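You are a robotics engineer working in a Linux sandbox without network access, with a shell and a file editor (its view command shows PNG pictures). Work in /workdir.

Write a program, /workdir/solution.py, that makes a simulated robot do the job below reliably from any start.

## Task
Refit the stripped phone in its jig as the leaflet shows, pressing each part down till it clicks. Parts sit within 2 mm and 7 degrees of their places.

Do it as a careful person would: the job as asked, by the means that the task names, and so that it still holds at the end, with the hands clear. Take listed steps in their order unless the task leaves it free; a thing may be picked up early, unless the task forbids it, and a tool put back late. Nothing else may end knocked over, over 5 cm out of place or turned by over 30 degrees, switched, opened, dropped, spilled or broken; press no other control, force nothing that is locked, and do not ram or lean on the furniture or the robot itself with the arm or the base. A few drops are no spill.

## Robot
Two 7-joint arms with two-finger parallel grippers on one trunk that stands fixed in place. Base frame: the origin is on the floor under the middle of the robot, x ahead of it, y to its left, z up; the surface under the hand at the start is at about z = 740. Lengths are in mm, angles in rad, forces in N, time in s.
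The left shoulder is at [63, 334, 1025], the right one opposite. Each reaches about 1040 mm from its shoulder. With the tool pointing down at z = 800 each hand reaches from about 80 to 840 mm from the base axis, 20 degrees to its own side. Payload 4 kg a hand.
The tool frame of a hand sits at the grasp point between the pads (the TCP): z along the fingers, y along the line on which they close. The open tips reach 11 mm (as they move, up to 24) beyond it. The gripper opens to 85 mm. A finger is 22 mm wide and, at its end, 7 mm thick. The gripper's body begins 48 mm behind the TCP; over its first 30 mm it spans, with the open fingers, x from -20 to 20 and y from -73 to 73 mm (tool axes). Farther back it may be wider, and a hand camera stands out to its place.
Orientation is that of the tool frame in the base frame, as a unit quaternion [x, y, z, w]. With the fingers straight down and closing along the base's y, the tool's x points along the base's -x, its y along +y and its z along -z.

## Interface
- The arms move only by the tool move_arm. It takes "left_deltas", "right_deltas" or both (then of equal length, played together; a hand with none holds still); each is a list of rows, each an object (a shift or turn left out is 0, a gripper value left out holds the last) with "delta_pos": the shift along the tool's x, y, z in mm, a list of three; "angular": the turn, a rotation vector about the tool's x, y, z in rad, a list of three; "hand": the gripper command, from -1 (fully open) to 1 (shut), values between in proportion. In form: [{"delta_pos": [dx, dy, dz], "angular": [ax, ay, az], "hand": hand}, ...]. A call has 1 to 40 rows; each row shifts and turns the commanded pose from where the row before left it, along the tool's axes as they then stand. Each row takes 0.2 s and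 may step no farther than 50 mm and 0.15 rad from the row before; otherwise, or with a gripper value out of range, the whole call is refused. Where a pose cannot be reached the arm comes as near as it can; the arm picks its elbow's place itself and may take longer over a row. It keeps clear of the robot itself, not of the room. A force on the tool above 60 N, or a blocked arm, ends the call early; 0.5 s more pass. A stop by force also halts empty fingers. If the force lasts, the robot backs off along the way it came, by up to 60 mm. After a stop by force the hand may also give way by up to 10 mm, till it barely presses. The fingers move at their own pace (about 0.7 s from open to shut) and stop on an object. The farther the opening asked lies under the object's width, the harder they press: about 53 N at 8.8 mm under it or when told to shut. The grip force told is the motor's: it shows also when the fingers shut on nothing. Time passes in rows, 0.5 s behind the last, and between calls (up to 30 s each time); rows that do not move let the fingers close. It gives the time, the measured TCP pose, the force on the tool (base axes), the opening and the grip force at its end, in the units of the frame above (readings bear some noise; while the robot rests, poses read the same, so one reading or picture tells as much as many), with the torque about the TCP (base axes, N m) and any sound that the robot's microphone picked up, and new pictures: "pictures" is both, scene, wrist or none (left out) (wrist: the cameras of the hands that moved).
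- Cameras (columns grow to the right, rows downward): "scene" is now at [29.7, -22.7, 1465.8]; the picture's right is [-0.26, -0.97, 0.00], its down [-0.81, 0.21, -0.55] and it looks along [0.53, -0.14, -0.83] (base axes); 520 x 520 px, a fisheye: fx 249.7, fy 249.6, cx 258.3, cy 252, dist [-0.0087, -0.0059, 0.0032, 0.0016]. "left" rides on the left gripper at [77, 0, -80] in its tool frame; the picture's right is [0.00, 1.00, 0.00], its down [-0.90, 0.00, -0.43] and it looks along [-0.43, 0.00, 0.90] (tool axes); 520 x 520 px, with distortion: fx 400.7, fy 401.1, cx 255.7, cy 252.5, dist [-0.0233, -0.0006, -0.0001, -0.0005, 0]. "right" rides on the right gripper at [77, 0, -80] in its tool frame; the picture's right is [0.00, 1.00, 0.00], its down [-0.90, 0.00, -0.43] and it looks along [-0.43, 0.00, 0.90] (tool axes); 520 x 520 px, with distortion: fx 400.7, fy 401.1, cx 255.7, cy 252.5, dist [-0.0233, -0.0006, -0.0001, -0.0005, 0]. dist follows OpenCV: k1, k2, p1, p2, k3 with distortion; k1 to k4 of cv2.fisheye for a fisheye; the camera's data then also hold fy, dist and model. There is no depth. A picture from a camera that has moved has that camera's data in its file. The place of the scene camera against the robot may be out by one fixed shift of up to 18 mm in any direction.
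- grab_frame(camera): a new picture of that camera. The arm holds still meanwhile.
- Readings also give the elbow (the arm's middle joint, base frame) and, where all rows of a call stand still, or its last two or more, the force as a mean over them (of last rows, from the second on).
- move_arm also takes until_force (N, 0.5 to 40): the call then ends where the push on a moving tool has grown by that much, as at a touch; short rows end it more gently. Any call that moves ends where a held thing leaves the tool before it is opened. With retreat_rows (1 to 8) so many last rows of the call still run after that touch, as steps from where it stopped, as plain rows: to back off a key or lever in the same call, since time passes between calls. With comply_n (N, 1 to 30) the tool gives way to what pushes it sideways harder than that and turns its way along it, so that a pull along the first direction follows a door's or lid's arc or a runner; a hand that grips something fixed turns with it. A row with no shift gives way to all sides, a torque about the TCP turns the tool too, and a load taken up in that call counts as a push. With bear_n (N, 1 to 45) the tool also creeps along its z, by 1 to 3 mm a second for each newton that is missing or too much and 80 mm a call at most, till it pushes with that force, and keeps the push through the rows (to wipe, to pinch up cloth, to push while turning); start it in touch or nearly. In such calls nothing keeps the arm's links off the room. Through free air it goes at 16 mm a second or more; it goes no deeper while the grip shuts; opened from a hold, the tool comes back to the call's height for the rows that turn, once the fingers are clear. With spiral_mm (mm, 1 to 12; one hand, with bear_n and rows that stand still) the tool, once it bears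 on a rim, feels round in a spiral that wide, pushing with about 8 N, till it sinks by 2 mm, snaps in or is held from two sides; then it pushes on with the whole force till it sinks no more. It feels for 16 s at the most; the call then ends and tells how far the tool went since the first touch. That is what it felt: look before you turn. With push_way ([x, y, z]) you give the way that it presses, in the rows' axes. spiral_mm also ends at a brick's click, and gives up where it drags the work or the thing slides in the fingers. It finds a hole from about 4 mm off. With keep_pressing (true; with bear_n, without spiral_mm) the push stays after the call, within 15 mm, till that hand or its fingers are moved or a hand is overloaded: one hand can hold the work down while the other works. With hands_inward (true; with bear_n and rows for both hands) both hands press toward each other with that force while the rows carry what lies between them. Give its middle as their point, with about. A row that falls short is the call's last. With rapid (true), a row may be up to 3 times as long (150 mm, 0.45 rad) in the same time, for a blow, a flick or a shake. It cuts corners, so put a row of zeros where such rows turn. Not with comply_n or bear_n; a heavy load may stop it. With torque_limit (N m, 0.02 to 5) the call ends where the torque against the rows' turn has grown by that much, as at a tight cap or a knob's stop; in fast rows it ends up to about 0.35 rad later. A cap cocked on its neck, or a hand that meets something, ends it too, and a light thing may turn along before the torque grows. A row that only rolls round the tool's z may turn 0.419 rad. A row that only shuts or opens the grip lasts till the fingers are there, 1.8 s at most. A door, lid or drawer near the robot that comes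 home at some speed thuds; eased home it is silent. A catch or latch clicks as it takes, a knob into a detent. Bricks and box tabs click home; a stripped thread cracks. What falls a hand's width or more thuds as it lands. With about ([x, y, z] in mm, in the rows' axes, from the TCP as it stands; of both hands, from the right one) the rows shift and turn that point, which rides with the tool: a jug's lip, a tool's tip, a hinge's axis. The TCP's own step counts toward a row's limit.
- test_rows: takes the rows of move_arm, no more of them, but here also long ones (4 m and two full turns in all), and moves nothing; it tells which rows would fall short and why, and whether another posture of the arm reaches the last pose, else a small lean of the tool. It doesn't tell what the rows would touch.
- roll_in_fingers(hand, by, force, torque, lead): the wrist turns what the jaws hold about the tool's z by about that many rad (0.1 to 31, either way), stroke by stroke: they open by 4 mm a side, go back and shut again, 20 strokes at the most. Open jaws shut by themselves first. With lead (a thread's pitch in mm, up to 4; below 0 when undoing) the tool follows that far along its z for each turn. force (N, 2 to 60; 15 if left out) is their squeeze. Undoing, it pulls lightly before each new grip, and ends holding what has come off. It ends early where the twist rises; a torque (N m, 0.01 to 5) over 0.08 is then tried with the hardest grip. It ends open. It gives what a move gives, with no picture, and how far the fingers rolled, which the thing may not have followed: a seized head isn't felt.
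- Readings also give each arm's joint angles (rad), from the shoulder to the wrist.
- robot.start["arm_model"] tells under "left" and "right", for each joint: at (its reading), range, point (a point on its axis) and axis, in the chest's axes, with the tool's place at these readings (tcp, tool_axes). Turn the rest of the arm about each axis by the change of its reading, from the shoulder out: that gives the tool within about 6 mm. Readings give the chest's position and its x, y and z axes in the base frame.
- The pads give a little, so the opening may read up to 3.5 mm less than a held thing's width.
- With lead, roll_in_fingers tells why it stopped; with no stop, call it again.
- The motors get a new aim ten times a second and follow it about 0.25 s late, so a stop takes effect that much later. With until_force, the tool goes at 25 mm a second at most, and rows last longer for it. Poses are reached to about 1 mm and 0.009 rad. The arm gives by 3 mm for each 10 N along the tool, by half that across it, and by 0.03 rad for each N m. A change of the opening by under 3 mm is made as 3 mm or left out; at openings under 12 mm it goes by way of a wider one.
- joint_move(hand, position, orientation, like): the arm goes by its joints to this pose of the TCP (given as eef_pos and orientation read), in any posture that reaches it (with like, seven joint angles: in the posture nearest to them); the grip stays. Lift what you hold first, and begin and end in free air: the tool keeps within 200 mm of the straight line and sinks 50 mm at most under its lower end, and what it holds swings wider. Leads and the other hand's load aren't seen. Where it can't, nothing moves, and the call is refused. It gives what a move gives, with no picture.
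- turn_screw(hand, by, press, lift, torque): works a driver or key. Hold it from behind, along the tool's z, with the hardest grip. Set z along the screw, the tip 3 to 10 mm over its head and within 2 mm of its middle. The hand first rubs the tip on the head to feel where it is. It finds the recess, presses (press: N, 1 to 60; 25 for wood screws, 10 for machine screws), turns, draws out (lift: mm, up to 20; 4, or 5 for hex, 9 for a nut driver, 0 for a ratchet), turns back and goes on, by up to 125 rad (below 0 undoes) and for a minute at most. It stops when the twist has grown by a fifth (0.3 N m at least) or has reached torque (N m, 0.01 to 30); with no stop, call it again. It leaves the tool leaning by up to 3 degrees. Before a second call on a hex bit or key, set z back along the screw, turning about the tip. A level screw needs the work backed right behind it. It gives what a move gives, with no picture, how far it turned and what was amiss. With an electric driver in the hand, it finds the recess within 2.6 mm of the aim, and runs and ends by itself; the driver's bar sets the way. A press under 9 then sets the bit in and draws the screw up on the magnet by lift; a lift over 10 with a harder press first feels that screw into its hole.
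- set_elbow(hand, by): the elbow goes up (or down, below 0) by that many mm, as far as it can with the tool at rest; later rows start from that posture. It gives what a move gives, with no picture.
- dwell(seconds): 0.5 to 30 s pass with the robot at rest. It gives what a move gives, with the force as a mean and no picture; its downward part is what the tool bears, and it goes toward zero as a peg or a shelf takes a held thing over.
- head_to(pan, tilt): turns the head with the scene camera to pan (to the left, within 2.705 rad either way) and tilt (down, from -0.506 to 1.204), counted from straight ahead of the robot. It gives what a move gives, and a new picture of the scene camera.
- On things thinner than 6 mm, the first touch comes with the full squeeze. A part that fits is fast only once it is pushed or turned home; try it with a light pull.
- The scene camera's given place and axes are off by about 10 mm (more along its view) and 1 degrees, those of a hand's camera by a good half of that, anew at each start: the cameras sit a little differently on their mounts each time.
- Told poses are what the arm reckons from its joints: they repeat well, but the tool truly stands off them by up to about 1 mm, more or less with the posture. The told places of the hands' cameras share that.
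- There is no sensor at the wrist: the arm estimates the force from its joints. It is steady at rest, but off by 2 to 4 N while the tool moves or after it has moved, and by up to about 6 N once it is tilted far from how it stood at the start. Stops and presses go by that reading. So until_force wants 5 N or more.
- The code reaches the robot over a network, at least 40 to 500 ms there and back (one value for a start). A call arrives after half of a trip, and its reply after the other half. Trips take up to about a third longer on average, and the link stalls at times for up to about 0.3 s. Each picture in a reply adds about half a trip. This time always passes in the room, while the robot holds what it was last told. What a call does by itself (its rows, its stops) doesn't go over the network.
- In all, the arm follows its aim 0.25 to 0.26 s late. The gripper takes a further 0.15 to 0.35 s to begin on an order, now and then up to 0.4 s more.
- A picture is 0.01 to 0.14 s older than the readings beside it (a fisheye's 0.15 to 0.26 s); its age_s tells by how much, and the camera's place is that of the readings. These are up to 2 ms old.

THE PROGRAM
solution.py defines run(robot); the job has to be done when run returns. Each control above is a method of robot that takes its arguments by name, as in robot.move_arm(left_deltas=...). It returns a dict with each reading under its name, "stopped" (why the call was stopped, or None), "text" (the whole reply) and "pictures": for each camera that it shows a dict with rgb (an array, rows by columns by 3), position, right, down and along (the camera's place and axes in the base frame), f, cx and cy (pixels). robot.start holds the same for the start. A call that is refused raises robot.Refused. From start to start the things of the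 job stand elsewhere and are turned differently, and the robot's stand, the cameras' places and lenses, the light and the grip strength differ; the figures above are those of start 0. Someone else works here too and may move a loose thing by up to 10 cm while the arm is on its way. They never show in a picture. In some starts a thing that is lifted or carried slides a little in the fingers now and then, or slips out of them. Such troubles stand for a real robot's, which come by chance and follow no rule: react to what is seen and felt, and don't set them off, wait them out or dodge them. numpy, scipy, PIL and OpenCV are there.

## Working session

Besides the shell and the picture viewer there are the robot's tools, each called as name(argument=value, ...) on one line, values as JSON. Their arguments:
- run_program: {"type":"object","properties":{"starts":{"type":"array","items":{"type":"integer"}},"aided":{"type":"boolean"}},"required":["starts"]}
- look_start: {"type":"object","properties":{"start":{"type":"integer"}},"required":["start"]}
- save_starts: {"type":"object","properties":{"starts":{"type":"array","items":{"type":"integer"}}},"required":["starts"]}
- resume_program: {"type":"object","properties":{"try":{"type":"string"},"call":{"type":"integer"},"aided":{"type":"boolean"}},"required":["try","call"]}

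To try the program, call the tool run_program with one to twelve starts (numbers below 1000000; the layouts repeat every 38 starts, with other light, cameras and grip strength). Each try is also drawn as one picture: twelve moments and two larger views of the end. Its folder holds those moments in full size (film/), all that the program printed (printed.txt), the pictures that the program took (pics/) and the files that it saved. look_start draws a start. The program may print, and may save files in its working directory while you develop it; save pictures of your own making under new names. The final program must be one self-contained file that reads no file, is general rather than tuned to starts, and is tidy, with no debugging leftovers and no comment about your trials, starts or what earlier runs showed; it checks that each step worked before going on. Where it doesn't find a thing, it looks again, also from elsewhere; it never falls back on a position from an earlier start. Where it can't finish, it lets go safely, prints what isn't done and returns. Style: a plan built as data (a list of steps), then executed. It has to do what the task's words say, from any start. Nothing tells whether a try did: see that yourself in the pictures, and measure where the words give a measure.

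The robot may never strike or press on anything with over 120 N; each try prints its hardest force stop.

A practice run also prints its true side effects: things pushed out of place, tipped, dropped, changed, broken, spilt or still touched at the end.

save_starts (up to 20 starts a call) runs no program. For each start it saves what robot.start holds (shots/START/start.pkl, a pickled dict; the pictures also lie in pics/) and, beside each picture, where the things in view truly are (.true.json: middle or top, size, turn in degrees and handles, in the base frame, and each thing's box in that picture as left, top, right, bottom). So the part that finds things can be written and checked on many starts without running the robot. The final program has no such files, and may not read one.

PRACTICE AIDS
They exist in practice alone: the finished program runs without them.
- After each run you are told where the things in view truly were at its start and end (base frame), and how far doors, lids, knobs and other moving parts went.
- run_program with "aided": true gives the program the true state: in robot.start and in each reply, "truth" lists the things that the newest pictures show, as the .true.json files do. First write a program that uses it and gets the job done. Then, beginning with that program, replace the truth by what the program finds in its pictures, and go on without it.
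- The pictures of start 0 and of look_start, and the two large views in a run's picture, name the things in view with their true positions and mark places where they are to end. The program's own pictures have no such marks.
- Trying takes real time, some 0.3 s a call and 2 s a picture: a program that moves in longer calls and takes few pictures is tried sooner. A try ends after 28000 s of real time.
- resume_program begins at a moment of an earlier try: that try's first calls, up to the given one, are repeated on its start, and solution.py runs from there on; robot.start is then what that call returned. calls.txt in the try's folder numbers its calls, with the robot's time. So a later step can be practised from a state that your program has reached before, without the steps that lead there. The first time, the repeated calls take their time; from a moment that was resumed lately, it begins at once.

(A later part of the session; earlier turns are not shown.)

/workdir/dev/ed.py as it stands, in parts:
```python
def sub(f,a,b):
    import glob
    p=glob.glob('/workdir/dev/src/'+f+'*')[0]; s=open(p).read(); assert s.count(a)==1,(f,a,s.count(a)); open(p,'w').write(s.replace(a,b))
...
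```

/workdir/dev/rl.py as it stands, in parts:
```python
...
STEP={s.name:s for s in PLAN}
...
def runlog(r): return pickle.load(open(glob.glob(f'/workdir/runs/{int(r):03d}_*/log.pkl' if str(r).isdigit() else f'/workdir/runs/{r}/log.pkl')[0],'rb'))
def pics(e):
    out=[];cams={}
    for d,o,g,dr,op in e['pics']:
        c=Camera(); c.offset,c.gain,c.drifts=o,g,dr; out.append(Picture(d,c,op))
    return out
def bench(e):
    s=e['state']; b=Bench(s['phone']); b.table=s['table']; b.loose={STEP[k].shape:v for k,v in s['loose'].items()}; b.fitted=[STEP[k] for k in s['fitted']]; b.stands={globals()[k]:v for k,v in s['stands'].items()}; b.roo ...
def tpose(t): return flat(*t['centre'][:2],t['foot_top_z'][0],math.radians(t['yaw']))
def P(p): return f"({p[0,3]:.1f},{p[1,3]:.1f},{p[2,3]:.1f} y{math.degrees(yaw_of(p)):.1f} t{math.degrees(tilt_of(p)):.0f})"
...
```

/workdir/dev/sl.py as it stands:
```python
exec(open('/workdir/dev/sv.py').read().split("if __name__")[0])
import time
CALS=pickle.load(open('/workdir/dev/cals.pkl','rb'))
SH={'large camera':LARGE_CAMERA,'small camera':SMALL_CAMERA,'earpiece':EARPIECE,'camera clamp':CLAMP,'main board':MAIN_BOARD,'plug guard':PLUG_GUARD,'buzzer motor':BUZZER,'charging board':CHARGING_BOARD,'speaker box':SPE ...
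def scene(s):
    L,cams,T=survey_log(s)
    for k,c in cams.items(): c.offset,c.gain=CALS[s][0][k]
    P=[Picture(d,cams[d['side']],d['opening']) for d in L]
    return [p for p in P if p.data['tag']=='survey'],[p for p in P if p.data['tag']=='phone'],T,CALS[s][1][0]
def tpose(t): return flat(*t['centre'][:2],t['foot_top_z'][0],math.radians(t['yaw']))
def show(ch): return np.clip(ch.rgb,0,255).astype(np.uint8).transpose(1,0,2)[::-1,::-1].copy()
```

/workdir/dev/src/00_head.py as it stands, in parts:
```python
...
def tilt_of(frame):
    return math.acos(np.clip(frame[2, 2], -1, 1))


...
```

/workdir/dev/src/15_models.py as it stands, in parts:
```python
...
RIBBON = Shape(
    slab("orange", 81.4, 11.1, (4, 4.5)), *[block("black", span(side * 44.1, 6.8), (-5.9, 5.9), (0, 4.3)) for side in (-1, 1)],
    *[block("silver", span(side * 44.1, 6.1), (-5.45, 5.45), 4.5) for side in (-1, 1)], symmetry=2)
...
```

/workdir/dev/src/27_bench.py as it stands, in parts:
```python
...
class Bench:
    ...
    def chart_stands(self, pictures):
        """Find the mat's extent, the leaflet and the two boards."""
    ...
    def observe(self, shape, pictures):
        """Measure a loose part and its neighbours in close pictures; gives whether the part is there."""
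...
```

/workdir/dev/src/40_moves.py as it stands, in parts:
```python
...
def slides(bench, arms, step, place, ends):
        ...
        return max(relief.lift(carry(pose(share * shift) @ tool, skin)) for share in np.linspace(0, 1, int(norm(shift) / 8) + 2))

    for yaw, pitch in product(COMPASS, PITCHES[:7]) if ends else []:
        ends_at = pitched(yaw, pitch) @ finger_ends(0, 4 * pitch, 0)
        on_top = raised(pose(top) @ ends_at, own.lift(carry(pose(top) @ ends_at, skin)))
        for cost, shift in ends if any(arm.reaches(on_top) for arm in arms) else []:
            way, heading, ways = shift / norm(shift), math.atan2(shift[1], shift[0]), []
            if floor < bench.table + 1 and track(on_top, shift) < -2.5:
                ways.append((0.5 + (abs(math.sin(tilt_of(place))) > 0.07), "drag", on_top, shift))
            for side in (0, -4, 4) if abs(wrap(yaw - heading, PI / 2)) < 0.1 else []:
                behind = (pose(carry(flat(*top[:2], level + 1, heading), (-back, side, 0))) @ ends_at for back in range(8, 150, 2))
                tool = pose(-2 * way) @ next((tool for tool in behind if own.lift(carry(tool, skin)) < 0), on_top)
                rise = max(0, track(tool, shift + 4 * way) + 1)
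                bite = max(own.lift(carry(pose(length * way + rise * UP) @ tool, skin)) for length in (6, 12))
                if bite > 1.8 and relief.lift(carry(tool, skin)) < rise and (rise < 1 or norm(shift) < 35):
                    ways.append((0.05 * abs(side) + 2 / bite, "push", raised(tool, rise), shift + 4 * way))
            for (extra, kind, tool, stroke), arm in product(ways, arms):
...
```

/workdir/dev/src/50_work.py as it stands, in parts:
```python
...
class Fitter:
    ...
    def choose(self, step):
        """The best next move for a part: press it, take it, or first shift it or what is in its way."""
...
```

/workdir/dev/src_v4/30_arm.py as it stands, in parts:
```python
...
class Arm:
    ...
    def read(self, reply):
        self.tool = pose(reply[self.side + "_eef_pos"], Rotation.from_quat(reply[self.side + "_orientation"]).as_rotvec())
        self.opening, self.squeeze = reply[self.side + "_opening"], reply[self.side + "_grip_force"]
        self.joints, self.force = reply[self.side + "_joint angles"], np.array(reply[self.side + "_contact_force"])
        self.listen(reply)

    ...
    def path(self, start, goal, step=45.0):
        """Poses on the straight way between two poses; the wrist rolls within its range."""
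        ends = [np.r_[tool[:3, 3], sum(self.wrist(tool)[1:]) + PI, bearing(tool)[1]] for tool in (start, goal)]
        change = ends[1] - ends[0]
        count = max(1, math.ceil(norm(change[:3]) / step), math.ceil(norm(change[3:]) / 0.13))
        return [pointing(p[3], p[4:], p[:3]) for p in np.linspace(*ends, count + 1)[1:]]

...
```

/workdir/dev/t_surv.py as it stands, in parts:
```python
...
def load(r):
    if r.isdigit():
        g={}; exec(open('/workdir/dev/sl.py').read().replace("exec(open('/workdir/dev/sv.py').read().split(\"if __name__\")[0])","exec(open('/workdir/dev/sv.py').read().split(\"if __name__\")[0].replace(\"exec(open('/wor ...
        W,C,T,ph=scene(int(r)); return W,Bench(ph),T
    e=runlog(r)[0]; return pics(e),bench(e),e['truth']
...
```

```bash
cd /workdir; cat dev/src/50_work.py
```

```text
# ---------------------------------------------------------------- the work

class Unfinished(Exception):
    """A step that cannot be done."""


class Fitter:
    def __init__(self, robot):
        self.sounds = []
        self.arms = [Arm(robot, side, self.sounds) for side in ("right", "left")]
        self.bench, self.active, self.surveys = None, None, 0
        self.load, self.heard, self.lost = np.zeros((0, 3)), 0, 0
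        self.made, self.tried = [], []     # all moves made; those that were no help, or may not have been

    # ------------------------------------------------------------ getting about

    def skin(self, arm):
        return np.r_[hand_skin(round(min(arm.opening, 85)), 0), self.load]

    def park(self):
        """Take the working arm back to its resting pose and posture."""
        arm, self.active = self.active, None
        if arm:
            self.travel(arm, arm.rest)
            arm.swing(arm.rest)

    def use(self, arm):
        if self.active is not arm or arm.strayed:
            self.park()
        self.active = arm

    def over(self, arm, tool):
        """The tool raised or lowered to the height at which it travels."""
        points = carry(tool, self.skin(arm))
        lift = self.bench.phone[2, 3] + CLEAR - points[:, 2].min()
        return raised(tool, np.clip(self.bench.relief().lift(points) + 4, lift, lift + 20))

    def rise(self, arm):
        clear = self.over(arm, arm.aim)
        if clear[2, 3] > arm.aim[2, 3] + 2:
            arm.move(clear, step=12)

    def travel(self, arm, goal):
        """Go to a pose in the clear, by a way nearer to the robot where the straight one is not free."""
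        step = 25 if len(self.load) else 45
        if self.bench is None:
            arm.move(goal, step=step)
            return
        self.rise(arm)
        relief, skin = self.bench.relief(), self.skin(arm)
        for back, up in ((0, 0), (0, 20), (60, 20), (120, 30), (200, 40), (280, 60)):
            limit = max(arm.aim[0, 3], goal[0, 3]) - back
            stops = [pose((min(0, limit - end[0, 3]), 0, up)) @ end for end in (arm.aim, goal) if up] + [goal]
            ways = [tool for start, end in zip([arm.aim] + stops, stops) for tool in arm.path(start, end, 12)]
            if all(relief.lift(carry(tool, skin)) < -1 for tool in ways):
                for stop in stops:
                    arm.move(stop, step=step)
                return
        raise Trouble("there is no free way")

    # ------------------------------------------------------------ looking

    def scan(self, arm, near=None):
        """Pictures of the arm's half of the table, or of its part near a place; from other places each time."""
        shift, views = (0, 1, -1)[self.surveys % 3], []
        for row, (x, forward) in enumerate(((500, -0.3), (600, 0), (680, 0.35))):
            for side in (400, 200, 0)[::(-1) ** row]:
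                x_seen, y = x + 250 * forward, -arm.sign * min(side + 60 * shift, 420)
                if near is None or (abs(near[:2, 3] - (x_seen, y)) < (220, 170)).all():
                    views.append(viewing((x - 35 * abs(shift), y, 990), forward))
        pictures = []
        if views:
            self.park()
            arm.grip(85)
            for view in views:
                arm.swing(view)
                pictures.append(arm.look())
            arm.swing(arm.rest)
        return pictures

    def calibrate(self, hands, phone):
        """Look at the phone closely with each hand and bring both cameras to agree on it; gives whether that worked."""
        close = {arm: [] for arm in self.arms[::-1]}
        for arm, offset in product(close, ((0, 45, 200), (0, -45, 200), (-10, 0, 145))):
            self.use(arm)
            self.travel(arm, viewing(phone[:3, 3] + offset))
            close[arm].append(arm.look())
        for leeway in (2, 0.01):
            places, shares = zip(*(calibrate(hands[arm], pictures, phone, leeway) for arm, pictures in close.items()))
            phone = flat(*sum(places)[:3, 3] / 2, yaw_of(sum(places)))
        self.bench = Bench(phone) if min(shares) > 0.45 else None
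        return self.bench is not None

    def begin(self):
        """Look over the table, calibrate both hand cameras and chart what lies there."""
        for arm in self.arms:
            arm.swing(arm.rest)
        for _ in range(3):
            scans = {arm: self.scan(arm) for arm in self.arms}
            self.surveys += 1
            hands = {}
            for arm, pictures in scans.items():
                balance(arm.camera, pictures)
                hands[arm] = find_fingers(arm.camera, pictures)
            pictures = sum(scans.values(), [])
            score, rough = Chart(pictures, flat(630, 0, 760), (500, 700), 3.0).spot(PHONE)[0]
            if score > 0.9 and self.calibrate(hands, rough):
                self.bench.chart_stands(pictures)
                self.bench.chart_parts(pictures, SEARCH_ORDER, [(JIG, self.bench.phone)])
                return
        raise Unfinished("the phone is not to be seen")

    def search(self, shape, attempt):
        """Look for a part anew: first around where it was missed, then over the whole table."""
        bench = self.bench
        near = bench.missed[shape][0] if attempt == 0 and bench.missed[shape] else None
        pictures = [picture for arm in self.arms for picture in self.scan(arm, near)]
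        self.surveys += 1
        if near is not None:
            bench.chart_parts(pictures, [shape], [] if bench.over_phone(near) else [(JIG, bench.phone)])
        else:
            bench.chart_stands(pictures)
            bench.chart_parts(pictures, [step.shape for step in PLAN if step not in bench.fitted], [(JIG, bench.phone)] * (attempt % 2))

    def inspect(self, move):
        """Measure a part and its neighbours in two pictures from over where a move begins; gives whether it is there."""
        arm = move.arm
        self.use(arm)
        self.rise(arm)
        if abs(arm.opening - move.opening) > 3:
            arm.grip(move.opening)
        skin, relief = self.skin(arm), self.bench.relief()
        over = self.over(arm, move.tool)
        ahead = flat(0, 0, 0, yaw_of(over))[:3, :3]
        others = [pose(ahead @ shift) @ over for shift in ((-50, 0, 0), (-30, 35, 10), (-30, -35, 10), (0, 45, 15),
                                                           (0, -45, 15), (35, 0, 20), (0, 0, 40))]
        others = [other for other in others if arm.reaches(other) and relief.lift(carry(other, skin)) < -3]
        pictures = []
        for view in others[:1] + [over]:
            self.travel(arm, view)
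            pictures.append(arm.look())
        return self.bench.observe(move.step.shape, pictures)

    # ------------------------------------------------------------ deciding

    def choose(self, step):
        """The best next move for a part: press it, take it, or first shift it or what is in its way."""
        bench, arms, place = self.bench, self.arms, self.bench.loose[step.shape]
        made, relief = [move.kind for move in self.made if move.step is step], bench.relief(without=[step.shape])
        moves = list(taking_moves(bench, arms, step, place, relief))
        set_in = bench.misfit(step, place) < step.play + 0.1 * made.count("seat") - 0.1 and tilt_of(place) < 0.25
        if set_in and not (made[-1:] == ["press"] and cheapest(moves)):
            return cheapest(pressing_moves(bench, arms, step, step.presses[0]))
        if cost_of(moves, self.tried) > 4 and not bench.over_phone(place):
            moves += [*sliding_moves(bench, arms, step, cost_of(moves, self.tried)), *clearing_moves(bench, arms, step, self.tried)]
        if cost_of(moves, self.tried) > 6:
            moves += taking_moves(bench, arms, step, place, relief, bold=True)
        limit = min(cost_of(moves) + 2, 24)
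        if cost_of(moves, self.tried) > limit:
            moves += nudging_moves(bench, arms, step, limit)
        return cheapest(moves, self.tried) or cheapest(looking_moves(bench, arms, step), self.tried)

    def advance(self, step):
        """Look at a part from where the next move begins, anew if that changes the choice, and make the move."""
        move = self.choose(step)
        for _ in range(2):
            if move is None:
                self.bench.miss(step.shape)
                return
            try:
                seen = self.inspect(move)
            except Trouble as trouble:
                print(f"{move.step.name}: {trouble}")
                self.tried.append(move._replace(kind="look"))
                return
            if not seen:
                self.tried.append(move._replace(kind="look"))
                self.bench.miss(move.step.shape)
                return
            looked, move = move, self.choose(step)
            if move and alike(looked, move):
                break
        if move:
            self.make(move)

    def make(self, move):
        """Carry out a move; where it goes wrong, the hand lets go and the part is looked at anew."""
        actions = {"seat": self.transfer, "aside": self.transfer, "drag": self.slide, "push": self.slide, "press": self.press}
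        try:
            if move.kind not in actions:
                self.bench.miss(move.step.shape)
                raise Trouble("there is no way to take it")
            self.use(move.arm)
            actions[move.kind](move)
            if move.kind != "seat":
                self.tried.append(move)
        except Trouble as trouble:
            print(f"{move.step.name}: {trouble}")
            self.tried.append(move)
            self.let_go()
        self.made.append(move)

    def fit(self, step):
        """Bring one part to its seat and press it home."""
        searches = 0
        for _ in range(MOST_MOVES):
            if step.shape in self.bench.loose:
                self.advance(step)
                searches *= bool(self.bench.missed[step.shape])
            elif searches < MOST_SEARCHES:
                self.search(step.shape, searches)
                searches += 1
            self.mend(step)
            if step in self.bench.fitted:
                return
        raise Unfinished(f"the {step.name} could not be " + ("fitted" if step.shape in self.bench.loose else "found"))

    def mend(self, latest):
        """While a fitted part has been heard to come loose, press them again, the nearest to the latest first."""
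        def lacking():
            return len(self.bench.fitted) - self.sounds.count("snap") + self.sounds.count("pop")

        for step in sorted(self.bench.fitted, key=lambda step: math.dist(step.seat, latest.seat)):
            if lacking() > self.lost:
                self.heard = len(self.sounds)
                try:
                    self.bear_down(step, step.presses[0], self.arms)
                except Trouble as trouble:
                    print(f"{step.name}: {trouble}")
                    self.let_go()
                self.heard = len(self.sounds)
        self.lost = max(0, lacking())

    # ------------------------------------------------------------ handling

    @property
    def clicked(self):
        """Whether the part in work has been heard to snap in, and not to come loose again."""
        return self.sounds[self.heard:][-1:] == ["snap"]

    def check_hold(self, arm, grip):
        if arm.squeeze < 5 or abs(arm.opening - grip.width) > 3.6:
            raise Trouble("the part is not in the fingers")

    def approach(self, move, opening, within):
        """Bring the fingers, at that opening, to just over where a move begins."""
        arm = move.arm
        if abs(arm.opening - opening) > 1.5:
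            arm.grip(opening)
        self.travel(arm, self.over(arm, move.tool))
        arm.settle(raised(move.tool, 8), (within, within, 2))

    def pick(self, move):
        """Feel for the ground beside a part and take it; gives its pose in the tool."""
        arm, tool = move.arm, move.tool
        self.approach(move, move.opening, 0.1 * (move.opening - move.grip.width))
        gap, higher = -self.bench.relief(without=[move.step.shape]).lift(carry(tool, hand_skin(move.opening, 0))), 0
        if gap < 3 and arm.feel(6, raised(tool, -10)):
            higher = max(-1.5, arm.tool[2, 3] - tool[2, 3] + gap + 0.3)
            if higher > 2.2:
                raise Trouble("something is in the way of the fingers")
        arm.settle(raised(tool, higher), (1.2, 1.2, 0.45))
        held = pose((inverse(arm.tool) @ raised(tool, higher))[:3, 3] * (1, 0, 1)) @ move.held
        self.load = carry(held, move.step.shape.solids.skin(4))
        arm.grip(move.grip.width - 4)
        self.check_hold(arm, move.grip)
        return held

    def transfer(self, move):
        """Pick a part up and put it where the move says."""
        arm, shape = move.arm, move.step.shape
        held = self.pick(move)
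        self.heard = len(self.sounds)
        del self.bench.loose[shape]
        try:
            self.rise(arm)
            self.check_hold(arm, move.grip)
            held = self.set_in(move, held) if move.kind == "seat" else self.lay_aside(move, held)
            self.check_hold(arm, move.grip)
        finally:
            self.bench.release(shape, arm.tool @ held)
        arm.grip(move.grip.width + 4)
        self.load = self.load[:0]
        self.rise(arm)

    def set_in(self, move, held):
        """Measure the held part against the phone and lower it into its pocket; gives its pose in the tool."""
        arm, step, bench = move.arm, move.step, self.bench
        self.travel(arm, self.over(arm, bench.seat(step) @ inverse(held)))
        self.check_hold(arm, move.grip)
        score, held = bench.observe_held(step.shape, held, arm.look())
        if score < 0.1 and not any(old.step is step and old.kind == "seat" for old in self.made):
            print(f"{step.name}: it does not sit in the fingers as it should")
            return self.lay_aside(move, held)
        for attempt in range(4):
            goal = raised(bench.seat(step), PROUD) @ inverse(held)
            drop = max(0, bench.relief().lift(carry(goal, hand_skin(move.grip.width, 0))))
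            arm.settle(raised(goal, 6))
            arm.feel(6, raised(goal, -8))
            self.check_hold(arm, move.grip)
            held = bench.observe_held(step.shape, held, arm.look()).place
            down = arm.tool[2, 3] < goal[2, 3] + drop + 1.7
            if self.clicked or down and bench.misfit(step, arm.tool @ held) < step.play - 0.22 + 0.1 * attempt + 0.2 * drop:
                break
        return held

    def lay_aside(self, move, held):
        """Lay the held part on bare mat, where both arms reach it; gives its pose in the tool."""
        arm, shape, relief = move.arm, move.step.shape, self.bench.relief()
        spots = relief.free_spots(shape.size.max() / 2 + 24)
        spots = spots[np.argsort(norm(spots - STAGE) + 0.3 * norm(spots - arm.tool[:2, 3]))]
        for spot in spots[:200]:
            options = []
            for yaw in np.arange(8) * PI / 4:
                tool = pitched(yaw, move.pitch)
                tool = pose((*(spot - carry(tool @ held, (0, 0, shape.height / 2))[:2]), 0)) @ tool
                tool = raised(tool, self.bench.table - carry(tool, self.skin(arm))[:, 2].min())
                if relief.lift(carry(tool, hand_skin(move.grip.width, 9))) < 1.5:
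                    options.append((effort(arm, tool) + 0.2 * abs(wrap(yaw - bearing(arm.aim)[0])), yaw, tool))
            if options and min(options)[0] < math.inf:
                tool = min(options)[2]
                self.travel(arm, self.over(arm, tool))
                arm.move(raised(tool, 7), step=12)
                arm.feel(6, raised(tool, -5))
                return held
        raise Trouble("there is no room to lay the part down")

    def slide(self, move):
        """Shift a part with shut fingers, which bear lightly on it or skim over the ground behind it."""
        arm, shape, start = move.arm, move.step.shape, move.tool
        self.approach(move, 0, 1)
        gap = -self.bench.relief(without=[shape]).lift(carry(start, hand_skin(0, 0))) if move.kind == "push" else -3
        if gap < 4:
            if not arm.feel(6, raised(start, -14)) or arm.tool[2, 3] > start[2, 3] + 3:
                raise Trouble("the fingers do not touch down where they should")
            start = raised(start, arm.tool[2, 3] - start[2, 3] + gap * (abs(gap) > 1.6))
        arm.feel(25 if move.kind == "drag" else 15, start, pose(move.shift) @ start, step=3)
        way = (arm.tool - start)[:3, 3] * (1, 1, 0)
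        self.bench.loose[shape] = pose(way * (1 - 4 / max(norm(way), 4) * (move.kind == "push"))) @ self.bench.loose[shape]
        if move.kind == "push":
            arm.move(pose(3 * UP - 3 * move.shift / norm(move.shift)) @ arm.aim)
        self.rise(arm)

    def bear_down(self, step, press, arms):
        """Press on a part at its seat, harder by degrees, till it clicks or the hardest press is reached."""
        move = cheapest(pressing_moves(self.bench, arms, step, press))
        if move is None:
            return
        arm = move.arm
        self.use(arm)
        self.approach(move, press.opening, 1)
        if not arm.feel(8, raised(move.tool, -10), step=3):
            raise Trouble("it is not in its pocket")
        touch = arm.aim
        for force in PRESS_FORCES:
            arm.bear(force)
            if self.clicked or arm.tool[2, 3] < touch[2, 3] - 4:
                break
        arm.move(touch, step=6)
        self.rise(arm)

    def press(self, move):
        """Press a part that lies in its pocket, at one spot after another, till it clicks."""
        for press in move.step.presses:
            self.bear_down(move.step, press, [move.arm])
            if self.clicked:
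                del self.bench.loose[move.step.shape]
                self.bench.fitted.append(move.step)
                self.heard = len(self.sounds)
                return
        raise Trouble("it does not click")

    def let_go(self):
        """Set down whatever the working hand holds, and rise clear."""
        arm = self.active
        if len(self.load):
            if arm.squeeze > 5:
                arm.feel(6, raised(arm.aim, -60), step=3)
            arm.grip(min(85, arm.opening + 8))
        self.load = self.load[:0]
        if self.bench:
            self.rise(arm)


def run(robot):
    fitter, left_to_do = Fitter(robot), list(PLAN)
    try:
        fitter.begin()
        for step in PLAN:
            fitter.fit(step)
            left_to_do.remove(step)
            print(f"{step.name}: clicked home")
        if fitter.lost:
            print("A part was heard to come loose and did not click again: the fit needs checking.")
    except (Unfinished, Trouble, robot.Refused) as reason:
        print(f"Stopped: {reason}. Not fitted: {', '.join(step.name for step in left_to_do)}.")
    try:
        if fitter.active:
            fitter.let_go()
            fitter.park()
    except (Trouble, robot.Refused) as reason:
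        print(f"The hand could not be taken back to its rest: {reason}.")
```

```bash
cd /workdir; cat dev/build.sh dev/sum.sh dev/x_drop.py dev/dbg.py; dev/build.sh; (time python3 dev/t_plan.py) > /tmp/plan.txt 2>&1 & 
cd /workdir; sleep 1; (time python3 dev/t_rest.py 0 30) > /tmp/rest.txt 2>&1; wait; tail -45 /tmp/plan.txt | cut -c1-220; tail -40 /tmp/rest.txt | cut -c1-220
```

```text
#!/bin/bash
# build.sh [extra files]: concatenates the sources into solution.py
cd /workdir; python3 - "$@" <<'P'
import glob,sys
parts=[open(f).read().rstrip('\n') for f in sorted(glob.glob('dev/src/*.py'))+sys.argv[1:]]
open('solution.py','w').write('\n\n\n'.join(p.lstrip('\n') for p in parts)+'\n')
P
python3 -c "import ast;ast.parse(open('/workdir/solution.py').read())"; wc -l solution.py
#!/bin/bash
# sum.sh RUN: per start, clicks and trouble lines
for d in /workdir/runs/$1_start*; do s=${d##*start}; echo "== $s (L$((s%38))) clicks $(grep -c 'clicked home' $d/printed.txt) moves $(grep -c 'MAKE' $d/printed.txt) surveys $(grep -c 'survey' $d/printed.txt) pops $(grep -c 'pop' $d/printed.txt) calls $(wc -l < $d/calls.txt) $(grep MAKE $d/printed.txt | awk '{print $NF}' | grep -v 'seat\|press' | sort | uniq -c | tr -s ' \n' ' ')"; grep -v "^\[\|^END\|clicked home" $d/printed.txt | uniq -c | sed 's/^ *//' | cut -c1-120; done
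# experiment: drop, flip or misplace some parts on purpose, to practise the recovery
import random
def _plan(robot):
    g=random.Random(int(robot.start['pictures']['scene']['rgb'].sum())); names=[s.name for s in PLAN]; g.shuffle(names)
    return g,dict(zip(names,['drop','drop','flip','off']))
_transfer=Fitter.transfer
def _t(f,move):
    mode=G['modes'].pop(move.step.name,None) if move.kind=='seat' else None
    if not mode: return _transfer(f,move)
    g,arm,b,st=G['g'],move.arm,f.bench,move.step; say('TRICK',mode,st.name)
    if mode=='flip':
        place=b.loose[st.shape]; r=b.relief(without=[st.shape])
        o=[(c+effort(arm,t),Move(0,'aside',st,arm,t,op,gr,h,1.25)) for bold in (False,True) for c,t,op,gr,h in grasps(st,place,r,(-0.65,),bold) if gr.length>5]
        o=[x for x in o if x[0]<99]
        if o: return _transfer(f,min(o,key=lambda x:x[0])[1])
    held=f.pick(move); f.heard=len(f.sounds); del b.loose[st.shape]; f.rise(arm)
    goal=raised(b.seat(st),PROUD)@inverse(held)
    if mode=='off':
        a=g.uniform(-PI,PI); goal=pose((2.5*math.cos(a),2.5*math.sin(a),0))@goal
        f.travel(arm,f.over(arm,goal)); arm.feel(6,raised(goal,-5))
    else:
        back=(arm.aim-goal)[:3,3]*(1,1,0); d=g.choice([g.uniform(0,25),g.uniform(25,90),g.uniform(25,90),norm(back)-g.uniform(0,10)])
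        f.travel(arm,f.over(arm,pose(back/norm(back)*min(d,norm(back)))@(goal if d<100 else flat(*goal[:3,3])@flat(*-arm.aim[:3,3])@arm.aim)))
    arm.grip(move.grip.width+5); b.release(st.shape,arm.tool@held); f.load=f.load[:0]; f.rise(arm); f.made.append(move)
Fitter.transfer=_t
_fit=Fitter.fit
def _f(f,step):
    try: _fit(f,step)
    except Unfinished as e:
        print('GAVE UP',e)
        if step.name in ('main board','charging board') or f.bench.over_phone(f.bench.loose.get(step.shape,np.eye(4))): raise
Fitter.fit=_f
MOST_MOVES=14
_run2=run
def run(robot):
    G['g'],G['modes']=_plan(robot); print(G['modes']); _run2(robot)


# ================================================================ development wrapper
import pickle, time
np.set_printoptions(precision=2, suppress=True, linewidth=200)
TRUE={'small camera':'small camera','large camera':'large camera','buzzer':'buzzer motor','earpiece':'earpiece','main board':'main board','camera clamp':'camera clamp','speaker':'speaker box','charging board':'charging board','battery':'flat battery pack','ribbon':'ribbon link','plug guard':'plug guard'}
STEP={s.shape:s for s in PLAN}; G={'n':0,'T':{},'log':[],'pic':0}
def say(*a): print(f"[{G['n']}]",*a)
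def P(p): return f"({p[0,3]:.1f},{p[1,3]:.1f},{p[2,3]:.1f} y{math.degrees(yaw_of(p)):.1f} t{math.degrees(tilt_of(p)):.0f})"
def TT(shape):
    t=G['T'].get(TRUE[STEP[shape].name]); return '' if not t else f"true({t['centre'][0]:.0f},{t['centre'][1]:.0f},{t['foot_top_z'][0]:.0f} y{t['yaw']:.0f} t{t['tilt']:.0f})"
def REL(b,shape,p):
    o=inverse(b.seat(STEP[shape]))@p
    return f"rel({o[0,3]:.2f},{o[1,3]:.2f},{o[2,3]:.2f} y{math.degrees(wrap(yaw_of(o),2*PI/shape.symmetry)):.1f} t{math.degrees(tilt_of(o)):.1f})" if norm(o[:2,3])<25 else ''
class Spy:
    def __init__(s,r): s.r=r; s.start=r.start; s.Refused=r.Refused; s.note(r.start)
    def note(s,r):
        for t in r.get('truth') or []: G['T'][t['name']]=t
    def __getattr__(s,n):
        def f(**k):
            r=getattr(s.r,n)(**k); G['n']+=1; s.note(r); h=[l for l in r['text'].split('\n') if l.startswith('heard') or 'reach' in l]
            if h or (r.get('stopped') and 'until_force' not in k): say('   ',n,[x[:60] for x in h],'' if 'as much as was asked' in (r.get('stopped') or '') else r.get('stopped'))
            G['last']=r; return r
        return f
def wrap_method(cls,name,after):
    old=getattr(cls,name)
    def new(*a,**k):
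        r=old(*a,**k); after(r,*a,**k); return r
    setattr(cls,name,new)
def state(b): return dict(phone=b.phone,table=b.table,loose={STEP[k].name:v for k,v in b.loose.items()},fitted=[s.name for s in b.fitted],stands={['GREY_BOARD','BEIGE_BOARD','LEAFLET'][[GREY_BOARD,BEIGE_BOARD,LEAFLET].index(k)]:v for k,v in b.stands.items()})
def rec(kind,b,pics,**k): G['log'].append(dict(kind=kind,n=G['n'],state=state(b),truth=dict(G['T']),pics=[(p.data,p.camera.offset,p.camera.gain,list(p.camera.drifts[:12]),p.opening) for p in pics],**k))
_measure=measure
def measure(pictures,shape,guess,cover,doubt):
    r=_measure(pictures,shape,guess,cover,doubt)
    if G.get('close'): say('  measure',STEP[shape].name,f'{r.score:.2f}',*((P(r.place),TT(shape),REL(G['F'].bench,shape,r.place)) if r.place is not None else ()))
    return r
_obs=Bench.observe
def _o(b,shape,pics):
    rec('observe',b,pics,name=STEP[shape].name); G['close']=1
    was=dict(b.stands)
    try: return _obs(b,shape,pics)
    finally:
        G['close']=0
        for k in was:
            if norm((was[k]-b.stands[k])[:2,3])>3: say('  board moved',(b.stands[k]-was[k])[:2,3].round(1))
Bench.observe=_o
_oh=Bench.observe_held
def _h(b,shape,held,pic):
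    rec('held',b,[pic],name=STEP[shape].name,held=held); R=_oh(b,shape,held,pic); r=R.place; d=r@inverse(held)
    say(f'  held {R.score:.2f} shift',r[:3,3]-held[:3,3],'turn',np.degrees(turn_of(d)).round(1),'phone',P(b.phone),TT(shape),'misfit %.2f'%b.misfit(STEP[shape],G['F'].active.tool@r)); return R
Bench.observe_held=_h
_cp=Bench.chart_parts
def _c(b,pics,shapes,screens=()):
    rec('survey',b,pics,shapes=[STEP[s].name for s in shapes],screens=len(screens)); say('survey',len(pics),'pictures'); _cp(b,pics,shapes,screens)
Bench.chart_parts=_c
_nl=Bench.next_lead
def _n(b,shape):
    L=list(b.leads[shape]); _nl(b,shape); say('  lead',STEP[shape].name,P(L[0].place) if L else None,TT(shape),*[f'{l.score:.2f}' for l in L])
Bench.next_lead=_n
def _show(m): return 'none' if m is None else f"{m.step.name} {m.kind} {m.arm.side} cost {m.cost:.2f} open {m.opening:.0f}"+(f" w {m.grip.width} put {m.pitch}" if m.grip else '')+(f" by {m.shift[:2].round()}" if m.shift is not None else '')+f" lean {norm(bearing(m.tool)[1]):.2f} at {m.tool[:3,3].round(1)} yaw {wrap(bearing(m.tool)[0]):.2f}"
wrap_method(Fitter,'choose',lambda r,f,s:say(' choose',_show(r)))
_make=Fitter.make
def _m(f,m): say('MAKE',m.step.name,m.kind); _make(f,m); say('  after',TT(m.step.shape),P(f.bench.loose[m.step.shape]) if m.step.shape in f.bench.loose else '')
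Fitter.make=_m
wrap_method(Arm,'bear',lambda r,a,force:say(f'    bear F{force}',a.tool[:3,3].round(1),'F',a.force))
wrap_method(Arm,'feel',lambda r,a,force,*g,**k:say(f'    feel F{force}',r,'miss',(a.tool-g[-1])[:3,3],'z %.1f'%a.tool[2,3]))
_grip=Arm.grip
def _g(a,o):
    was=a.opening; _grip(a,o)
    if o>0 and (a.squeeze>3 or G.get('pick') and o<was-7): say(f'    grip {o:.1f} -> {a.opening} {a.squeeze}N z {a.tool[2,3]:.1f}')
Arm.grip=_g
_pick=Fitter.pick
def _p(f,m):
    G['pick']=1
    try: return _pick(f,m)
    finally: G['pick']=0
Fitter.pick=_p
_init=Fitter.__init__
def _i(f,r): _init(f,r); G['F']=f
Fitter.__init__=_i
wrap_method(Fitter,'begin',lambda r,f:pickle.dump((state(f.bench),[(a.camera.offset,a.camera.gain,a.camera.drifts[:12]) for a in f.arms]),open('begin.pkl','wb')))
_run=run
def run(robot):
    try: _run(Spy(robot))
    finally: pickle.dump(G['log'],open('log.pkl','wb')); print('END'+' '*3000)
1778 solution.py
0 26s charging: ribbon aside r 7.7 lean 0.00 p9
1 17s small ca:  seat l 4.0 lean 0.00 p5
2 15s 
3 25s plug gua:  seat l 5.4 lean 0.35 p9
4 23s plug gua:  seat l 5.4 lean 0.50 p9
5 11s main boa:  seat l 4.7 lean 0.20 p9
6 10s charging: ribbon aside r 6.8 lean 0.00 p9
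7 10s charging:  drag r 9.0 lean 0.50 [-100.    0.]
8 7s 
9 7s buzzer:  seat r 3.7 lean 0.20 p9 | charging:  seat r 3.5 lean 0.00 p9
10 7s 
11 7s 
12 9s main boa:  seat l 4.8 lean 0.10 p5
13 15s earpiece:  drag l 8.3 lean 0.50 [-130.    0.] | charging: ribbon aside r 8.0 lean 0.00 p9
14 12s plug gua:  drag l 7.0 lean 0.65 [-48.  13.]
15 13s small ca:  aside l 5.4 lean 0.00 p9 | PRESS small ca 3.2 0.20 [-10.7  -0. ] | large ca:  seat r 4.9 lean 0.35 p9 | PRESS large ca 4.3 0.35 [-10.3  -0. ] | earpiece:  seat r 5.3 lean 0.35 p5 | camera c:  aside l 5.
16 7s 
17 6s PRESS small ca 1.6 0.00 [-3.5  0. ] | PRESS large ca 1.7 0.00 [3.5 0. ] | charging:  seat r 3.9 lean 0.00 p9
18 7s 
19 7s 
20 21s small ca:  seat l 5.1 lean 0.35 p9 | main boa:  drag l 7.4 lean 0.50 [-100.    0.]
21 8s ribbon:  seat r 4.2 lean 0.21 p9
22 13s charging:  drag l 8.2 lean 0.20 [-13.   7.]
23 8s 
24 9s 
25 9s 
26 12s charging:  drag r 10.3 lean 0.65 [-113. -113.]
27 8s 
28 8s 
29 7s 
30 15s small ca:  seat r 5.0 lean 0.20 p9 | main boa:  drag l 9.1 lean 0.65 [-130.    0.]
31 14s small ca:  seat l 4.6 lean 0.20 p9 | buzzer: ribbon aside r 5.9 lean 0.00 p9
32 14s small ca:  seat l 5.1 lean 0.35 p9 | main boa:  drag l 8.3 lean 0.50 [-126.   34.]
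33 8s 
34 7s 
35 8s 
36 9s 
37 7s 

real	3m36.249s
user	6m7.318s
sys	0m3.268s
8 L27 earpiece jig (45,68,-15) t180 doubt0.1 3s:  aside 14.1 lean 0.00 w17.8 p5 lay1.25 ->t108
14 L5 ribbon jig (-51,-19,9) t179 doubt1.0 3s:  aside 13.8 lean 0.50 w11.8 p6 lay1.25 ->t81
19 L22 main board seat (-49,-8,2) t8 doubt0.0 0s:  aside 11.3 lean 0.00 w34.5 p6 lay0.1 ->t2
Counter({'aside': 16, 'seat': 12, 'push': 2})

real	0m53.684s
user	0m51.727s
sys	0m0.639s
```

```bash
cd /workdir; cat dev/rl.py; cat dev/t_set.py; (time python3 dev/t_set.py camera_cl) 2>&1 | tail -25 | cut -c1-200
```

```text
exec(open('/workdir/dev/lib.py').read())
import time,os
STEP={s.name:s for s in PLAN}
TRUE={'small camera':'small camera','large camera':'large camera','buzzer':'buzzer motor','earpiece':'earpiece','main board':'main board','camera clamp':'camera clamp','speaker':'speaker box','charging board':'charging board','battery':'flat battery pack','ribbon':'ribbon link','plug guard':'plug guard'}
def runlog(r): return pickle.load(open(glob.glob(f'/workdir/runs/{int(r):03d}_*/log.pkl' if str(r).isdigit() else f'/workdir/runs/{r}/log.pkl')[0],'rb'))
def pics(e):
    out=[];cams={}
    for d,o,g,dr,op in e['pics']:
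        c=Camera(); c.offset,c.gain,c.drifts=o,g,dr; out.append(Picture(d,c,op))
    return out
def bench(e):
    s=e['state']; b=Bench(s['phone']); b.table=s['table']; b.loose={STEP[k].shape:v for k,v in s['loose'].items()}; b.fitted=[STEP[k] for k in s['fitted']]; b.stands={globals()[k]:v for k,v in s['stands'].items()}; b.room=Boxes([(0,-900,b.table),(1200,900,1000)]); b.leads={st.shape:[] for st in PLAN}; return b
def tpose(t): return flat(*t['centre'][:2],t['foot_top_z'][0],math.radians(t['yaw']))
def P(p): return f"({p[0,3]:.1f},{p[1,3]:.1f},{p[2,3]:.1f} y{math.degrees(yaw_of(p)):.1f} t{math.degrees(tilt_of(p)):.0f})"
def label(im,t): im=im.copy(); cv2.putText(im,t,(2,12),0,.45,(255,255,0)); return im
def show(ch): return np.clip(ch.rgb,0,255).astype(np.uint8).transpose(1,0,2)[::-1,::-1].copy()
exec(open('/workdir/dev/rl.py').read())
# t_set.py [prefix...]: measure the saved hard close looks again (runs/900_set)
from multiprocessing import Pool
def work(p):
    r,e=pickle.load(open(p,'rb')); b=bench(e); sh=STEP[e['name']].shape; t=e['truth'].get(TRUE[e['name']]); P_=pics(e); g=b.loose[sh]; t0=time.time()
    if norm((g[:3,3]-t['centre'])[:2])>25: return
    if b.over_phone(g):
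        b.phone=b.track_phone(P_[-1],b.cover)
        for p in P_[:-1]: p.told=b.phone@inverse(b.track_phone(p,b.cover))@p.told
    else: b.track_boards(P_,g)
    f=measure(P_,sh,g,b.others(sh),lambda q:b.doubt(sh,q))
    c=carry(f.place,(0,0,sh.height/2)); return (r,e['n'],e['name'],f.score,norm((c-t['centre'])[:2]),c[2]-t['centre'][2],math.degrees(tilt_of(f.place)),t['tilt'],time.time()-t0)
if __name__=='__main__':
    cv2.setNumThreads(1); R=[x for x in Pool(2).map(work,sorted(sum([glob.glob(f'/workdir/runs/900_set/{a}*') for a in sys.argv[1:] or ['']],[])),1) if x]
    for st in PLAN:
        A=np.array([x[3:] for x in R if x[2]==st.name])
        if len(A): print(f'{st.name:15s}',len(A),'score',np.percentile(A[:,0],[0,10,50]).round(2),'t',A[:,-1].mean().round(1))
    for x in R:
        if x[3]<0.4 or x[4]>2.5 or abs(x[5])>3 or abs(x[6]-x[7])>8 or (x[7]>100 and x[2][:2] in('ca','ri')): print(x[0][1:3],x[0][9:],x[1],x[2],'score %.2f xy %.1f z %.1f tilt %.0f true %.0f'%x[3:8])
camera clamp    94 score [0.11 0.57 0.68] t 1.8
35 196 368 camera clamp score 0.11 xy 46.1 z -18.4 tilt 15 true 109
35 196 390 camera clamp score 0.66 xy 23.1 z -24.9 tilt 180 true 109
35 196 431 camera clamp score 0.64 xy 1.2 z -4.7 tilt 6 true 177
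35 196 455 camera clamp score 0.50 xy 0.9 z -1.0 tilt 180 true 180
35 196 497 camera clamp score 0.61 xy 0.8 z -5.1 tilt 4 true 177
35 196 503 camera clamp score 0.68 xy 1.5 z -5.1 tilt 6 true 177
35 196 533 camera clamp score 0.57 xy 0.9 z -5.7 tilt 180 true 175
35 196 573 camera clamp score 0.68 xy 0.5 z -5.4 tilt 4 true 177
35 196 581 camera clamp score 0.64 xy 0.4 z -4.3 tilt 0 true 177
35 196 608 camera clamp score 0.60 xy 0.1 z -4.2 tilt 0 true 180
35 196 631 camera clamp score 0.16 xy 2.3 z -8.4 tilt 0 true 180
35 210 459 camera clamp score 0.48 xy 2.1 z -0.4 tilt 11 true 0

real	1m27.499s
user	2m52.025s
sys	0m0.157s
```

```bash
cd /workdir; cat dev/t_plan.py; cat dev/t_rest.py; python3 - <<'P'
import sys; sys.path.insert(0,'dev')
import pickle
L=pickle.load(open('runs/035_start210/log.pkl','rb'))
print([(e['kind'],e['n'],e.get('name')) for e in L if e['kind']=='survey' or e['n']>780])
P
```

```text
exec(open('/workdir/dev/sl.py').read())
import os
NAME={v:k for k,v in SH.items()}
class FakeRobot:
    start={'chest position':[0,0,1024.7],'text':''}
    for k in ('left','right'): start.update({k+'_eef_pos':[400,330 if k=='left' else -330,970],k+'_orientation':[1,0,0,0],k+'_opening':85,k+'_grip_force':0,k+'_contact_force':[0,0,0],k+'_joint angles':[0,0,.4,0,0,0,0]})
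def truth_bench(s):
    L,c,T=survey_log(s); b=Bench(flat(*T['stripped phone']['centre'][:2],760,-PI/2))
    b.stands={SH[n]:tpose(T[n]) for n in ('grey module board','beige module board')}; b.stands[LEAFLET]=tpose(T['refit leaflet'])@pose((0,-96.5,0))
    b.room=Boxes([(0,-900,b.table),(1200,900,1000)]); b.loose={st.shape:tpose(T[NAME[st.shape]]) for st in PLAN}; return b,T
def work(s):
    b,T=truth_bench(s); f=Fitter(FakeRobot); f.bench=b; o=[]; t0=time.time()
    for st in PLAN:
        if T[NAME[st.shape]]['tilt']<3:
            m=f.choose(st)
            if m is None: o.append(f'{st.name}: NONE')
            elif m.kind!='seat' or m.cost>3.5: o.append(f'{st.name[:8]}: {m.step.name if m.step is not st else ""} {m.kind} {m.arm.side[0]} {m.cost:.1f} lean {norm(bearing(m.tool)[1]):.2f} '+(f'p{m.opening-m.grip.width:.0f}' if m.grip else '' if m.shift is None else str(m.shift[:2].round())))
        m=cheapest(pressing_moves(b,f.arms,st,st.presses[0]))
        if m is None or m.cost>1.6 or os.environ.get('PR'): o.append(f'PRESS {st.name[:8]} '+('NONE' if m is None else f'{m.cost:.1f} {norm(bearing(m.tool)[1]):.2f} {carry(inverse(b.seat(st))@m.tool,(0,0,24))[:2].round(1)}'))
        del b.loose[st.shape]; b.fitted.append(st)
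    return f'{s} {time.time()-t0:.0f}s '+' | '.join(o)
if __name__=='__main__':
    from multiprocessing import Pool
    cv2.setNumThreads(1)
    for l in Pool(2).imap(work,[int(a) for a in sys.argv[1:]] or range(38)): print(l)
# planner coverage on random resting poses: t_rest.py FIRST COUNT
exec(open('/workdir/dev/t_plan.py').read().split("def work(s)")[0])
from scipy.optimize import minimize
def resting(b,shape,xy,yaw,over):
    own=np.eye(4) if over is None else shape.tumbled[over][1]
    pts=carry(flat(0,0,0,yaw)@own,shape.solids.skin(1.5)); c=carry(flat(0,0,0,yaw)@own,(0,0,shape.height/2)); 
    r=b.relief(without=[shape]); H=cv2.erode(r.heights,cv2.getStructuringElement(cv2.MORPH_ELLIPSE,(5,5)))
    def z(t):
        p=carry(pose((*xy,0),(*t,0)),pts-c); k=r.cells(p); return (H[k[:,0],k[:,1]]-p[:,2]).max()
    best=min((minimize(lambda t:z(t)+50*max(0,norm(t)-.9),[0,0],method='Nelder-Mead',options=dict(initial_simplex=np.array([[0,0],[.1*a,0],[0,.1*d]]),xatol=.005,fatol=.02)) for a,d in ((1,1),(-1,-1),(1,-1),(-1,1))),key=lambda r:r.fun)
    t=best.x if best.fun<z([0,0])-.15 else np.zeros(2)
    return pose((*xy,z(t)),(*t,0))@pose(-c)@flat(0,0,0,yaw)@own
def case(n):
    g=np.random.default_rng(n); s=int(g.integers(38)); b,T=truth_bench(s); f=Fitter(FakeRobot); f.bench=b; k=int(g.integers(11)); st=PLAN[k]
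    for o in PLAN[:k]: del b.loose[o.shape]; b.fitted.append(o)
    where=('home','seat','jig')[n%3]
    xy=b.loose[st.shape][:2,3]+g.normal(0,8,2) if where=='home' else b.seat(st)[:2,3]+g.normal(0,7,2) if where=='seat' else b.phone[:2,3]+g.uniform(-1,1,2)*(70,125)
    u=g.random(); over=None if u<.7 else 0 if u<.9 else int(g.integers(len(st.shape.tumbled)))
    yaw=g.uniform(-PI,PI) if where!='seat' else -PI/2+g.normal(0,.3)
    b.loose[st.shape]=resting(b,st.shape,xy,yaw,over); return f,st,s,where
def work(n):
    f,st,s,where=case(n); b=f.bench; p=b.loose[st.shape]; t0=time.time(); m=f.choose(st)
    rel=carry(inverse(b.phone),p[:3,3])
    d=f"{n} L{s} {st.name} {where} ({rel[0]:.0f},{rel[1]:.0f},{rel[2]:.0f}) t{math.degrees(tilt_of(p)):.0f} doubt{b.doubt(st.shape,p):.1f} {time.time()-t0:.0f}s: "
    if m is None: return 'none',99,d+'NONE'
    return m.kind,m.cost,d+f"{m.step.name if m.step is not st else ''} {m.kind} {m.cost:.1f} lean {norm(bearing(m.tool)[1]):.2f} "+(f'w{m.grip.width} p{m.opening-m.grip.width:.0f} lay{m.pitch} ->t{math.degrees(tilt_of(pitched(0,m.pitch)@m.held)):.0f}' if m.grip else '' if m.shift is None else str(m.shift[:2].round()))
if __name__=='__main__':
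    from multiprocessing import Pool
    import collections
    cv2.setNumThreads(1); C=collections.Counter()
    ns=range(int(sys.argv[1]),int(sys.argv[1])+int(sys.argv[2])) if len(sys.argv)==3 else [int(a) for a in sys.argv[1:]]
    for k,c,l in Pool(2).imap(work,ns):
        C[k]+=1
        if k in ('none','look') or c>float(os.environ.get('C',11)): print(l,flush=True)
    print(C)
[('survey', 58, None), ('survey', 370, None), ('observe', 784, 'battery'), ('held', 792, 'battery'), ('held', 795, 'battery'), ('observe', 804, 'battery'), ('observe', 822, 'ribbon'), ('observe', 837, 'ribbon'), ('observe', 841, 'ribbon'), ('observe', 854, 'ribbon')]
```

```bash
cd /workdir; cat > /tmp/t1.py <<'P'
exec(open('/workdir/dev/rl.py').read())
class FakeRobot:
    start={'chest position':[0,0,1024.7],'text':''}
    for k in ('left','right'): start.update({k+'_eef_pos':[400,330 if k=='left' else -330,970],k+'_orientation':[1,0,0,0],k+'_opening':85,k+'_grip_force':0,k+'_contact_force':[0,0,0],k+'_joint angles':[0,0,.4,0,0,0,0]})
import gc
for r in ('035_start210','035_start196','035_start211','035_start190'):
  L=runlog(r)
  for e in L:
    if e['kind']=='survey' and len(e['pics'])>12:
        b=bench(e); t0=time.time(); b.chart_stands(pics(e))
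        print(r,e['n'],[P(v) for v in b.stands.values()],[P(tpose(e['truth'][n])) for n in ('grey module board','beige module board')],round(time.time()-t0,1))
    if r.endswith('210') and e['n'] in (837,841,854) and e['kind']=='observe':
        b=bench(e); print(b.observe(RIBBON,pics(e)),P(b.loose[RIBBON]),e['truth']['ribbon link']['centre'],e['truth']['ribbon link']['tilt'])
        f=Fitter(FakeRobot); f.bench=b; m=f.choose(STEP['ribbon']); print(m.kind,m.cost,m.pitch,m.shift)
  del L; gc.collect()
P
python3 /tmp/t1.py
```

```text
035_start210 58 ['(764.0,-105.0,740.7 y-70.1 t0)', '(627.3,269.4,740.7 y-85.7 t0)', '(520.4,-161.0,740.7 y-99.0 t0)'] ['(627.0,269.0,740.0 y-86.0 t0)', '(521.0,-161.0,740.0 y-99.0 t0)'] 6.2
035_start210 370 ['(764.0,-105.0,740.7 y-70.1 t0)', '(627.3,269.4,740.7 y-85.5 t0)', '(520.9,-161.2,740.7 y-99.1 t0)'] ['(627.0,269.0,740.0 y-86.0 t0)', '(521.0,-161.0,740.0 y-99.0 t0)'] 6.3
True (606.0,-72.9,749.6 y84.4 t25) [605.0, -75.0, 756.0] 11
aside 6.777942534738785 0.2 None
True (605.6,-74.3,751.7 y84.8 t13) [605.0, -75.0, 756.0] 11
drag 8.425549416802943 None [ 64.95 -37.5    0.  ]
True (605.5,-74.2,754.5 y84.1 t12) [605.0, -75.0, 756.0] 11
aside 6.887646395311705 0.2 None
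035_start196 58 ['(815.0,3.0,740.2 y-92.8 t0)', '(636.4,153.3,740.2 y-92.6 t0)', '(540.1,-297.9,740.2 y-101.0 t0)'] ['(637.0,153.0,740.0 y-93.0 t0)', '(540.0,-298.0,740.0 y-101.0 t0)'] 5.9
035_start196 697 ['(815.0,3.0,740.2 y-92.8 t0)', '(636.3,153.5,740.2 y-92.6 t0)', '(540.0,-297.9,740.2 y-101.1 t0)'] ['(637.0,153.0,740.0 y-93.0 t0)', '(540.0,-298.0,740.0 y-101.0 t0)'] 6.8
035_start211 58 ['(869.0,48.0,740.2 y-87.2 t0)', '(681.8,340.4,740.2 y-74.2 t0)', '(689.8,-158.5,740.2 y-77.0 t0)'] ['(681.0,340.0,740.0 y-74.0 t0)', '(690.0,-159.0,740.0 y-77.0 t0)'] 6.4
035_start190 58 ['(761.0,-9.0,740.6 y-95.5 t0)', '(566.2,262.4,740.6 y-65.4 t0)', '(486.3,-183.2,740.6 y-77.9 t0)'] ['(565.0,262.0,740.0 y-65.0 t0)', '(486.0,-184.0,740.0 y-78.0 t0)'] 5.7
035_start190 932 ['(761.0,-9.0,740.6 y-95.5 t0)', '(566.0,262.6,740.6 y-65.5 t0)', '(486.0,-183.2,740.6 y-78.0 t0)'] ['(565.0,262.0,740.0 y-65.0 t0)', '(486.0,-184.0,740.0 y-78.0 t0)'] 5.9
035_start190 982 ['(761.0,-9.0,740.6 y-94.8 t0)', '(565.8,262.3,740.6 y-65.1 t0)', '(486.3,-183.1,740.6 y-77.9 t0)'] ['(565.0,262.0,740.0 y-65.0 t0)', '(486.0,-184.0,740.0 y-78.0 t0)'] 5.9
035_start190 1032 ['(761.0,-9.0,740.6 y-94.8 t0)', '(565.6,262.3,740.6 y-65.4 t0)', '(486.4,-183.5,740.6 y-78.0 t0)'] ['(565.0,262.0,740.0 y-65.0 t0)', '(486.0,-184.0,740.0 y-78.0 t0)'] 5.8
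```

```bash
cd /workdir; cat dev/ed.py; python3 - <<'P'
exec(open('dev/ed.py').read())
sub('40','''ways.append((0.5 + (abs(math.sin(tilt_of(place))) > 0.07), "drag", on_top, shift))''','''ways.append((0.5 + (abs(math.sin(tilt_of(place))) > 0.07) + 3 * (shape is RIBBON), "drag", on_top, shift))''')
P
dev/build.sh dev/dbg.py
```

```text
def sub(f,a,b):
    import glob
    p=glob.glob('/workdir/dev/src/'+f+'*')[0]; s=open(p).read(); assert s.count(a)==1,(f,a,s.count(a)); open(p,'w').write(s.replace(a,b))
def between(f,a,b,new):
    import glob
    p=glob.glob('/workdir/dev/src/'+f+'*')[0]; s=open(p).read(); i=s.index(a); j=s.index(b,i) if b else len(s); open(p,'w').write(s[:i]+new+s[j:])
1863 solution.py
```

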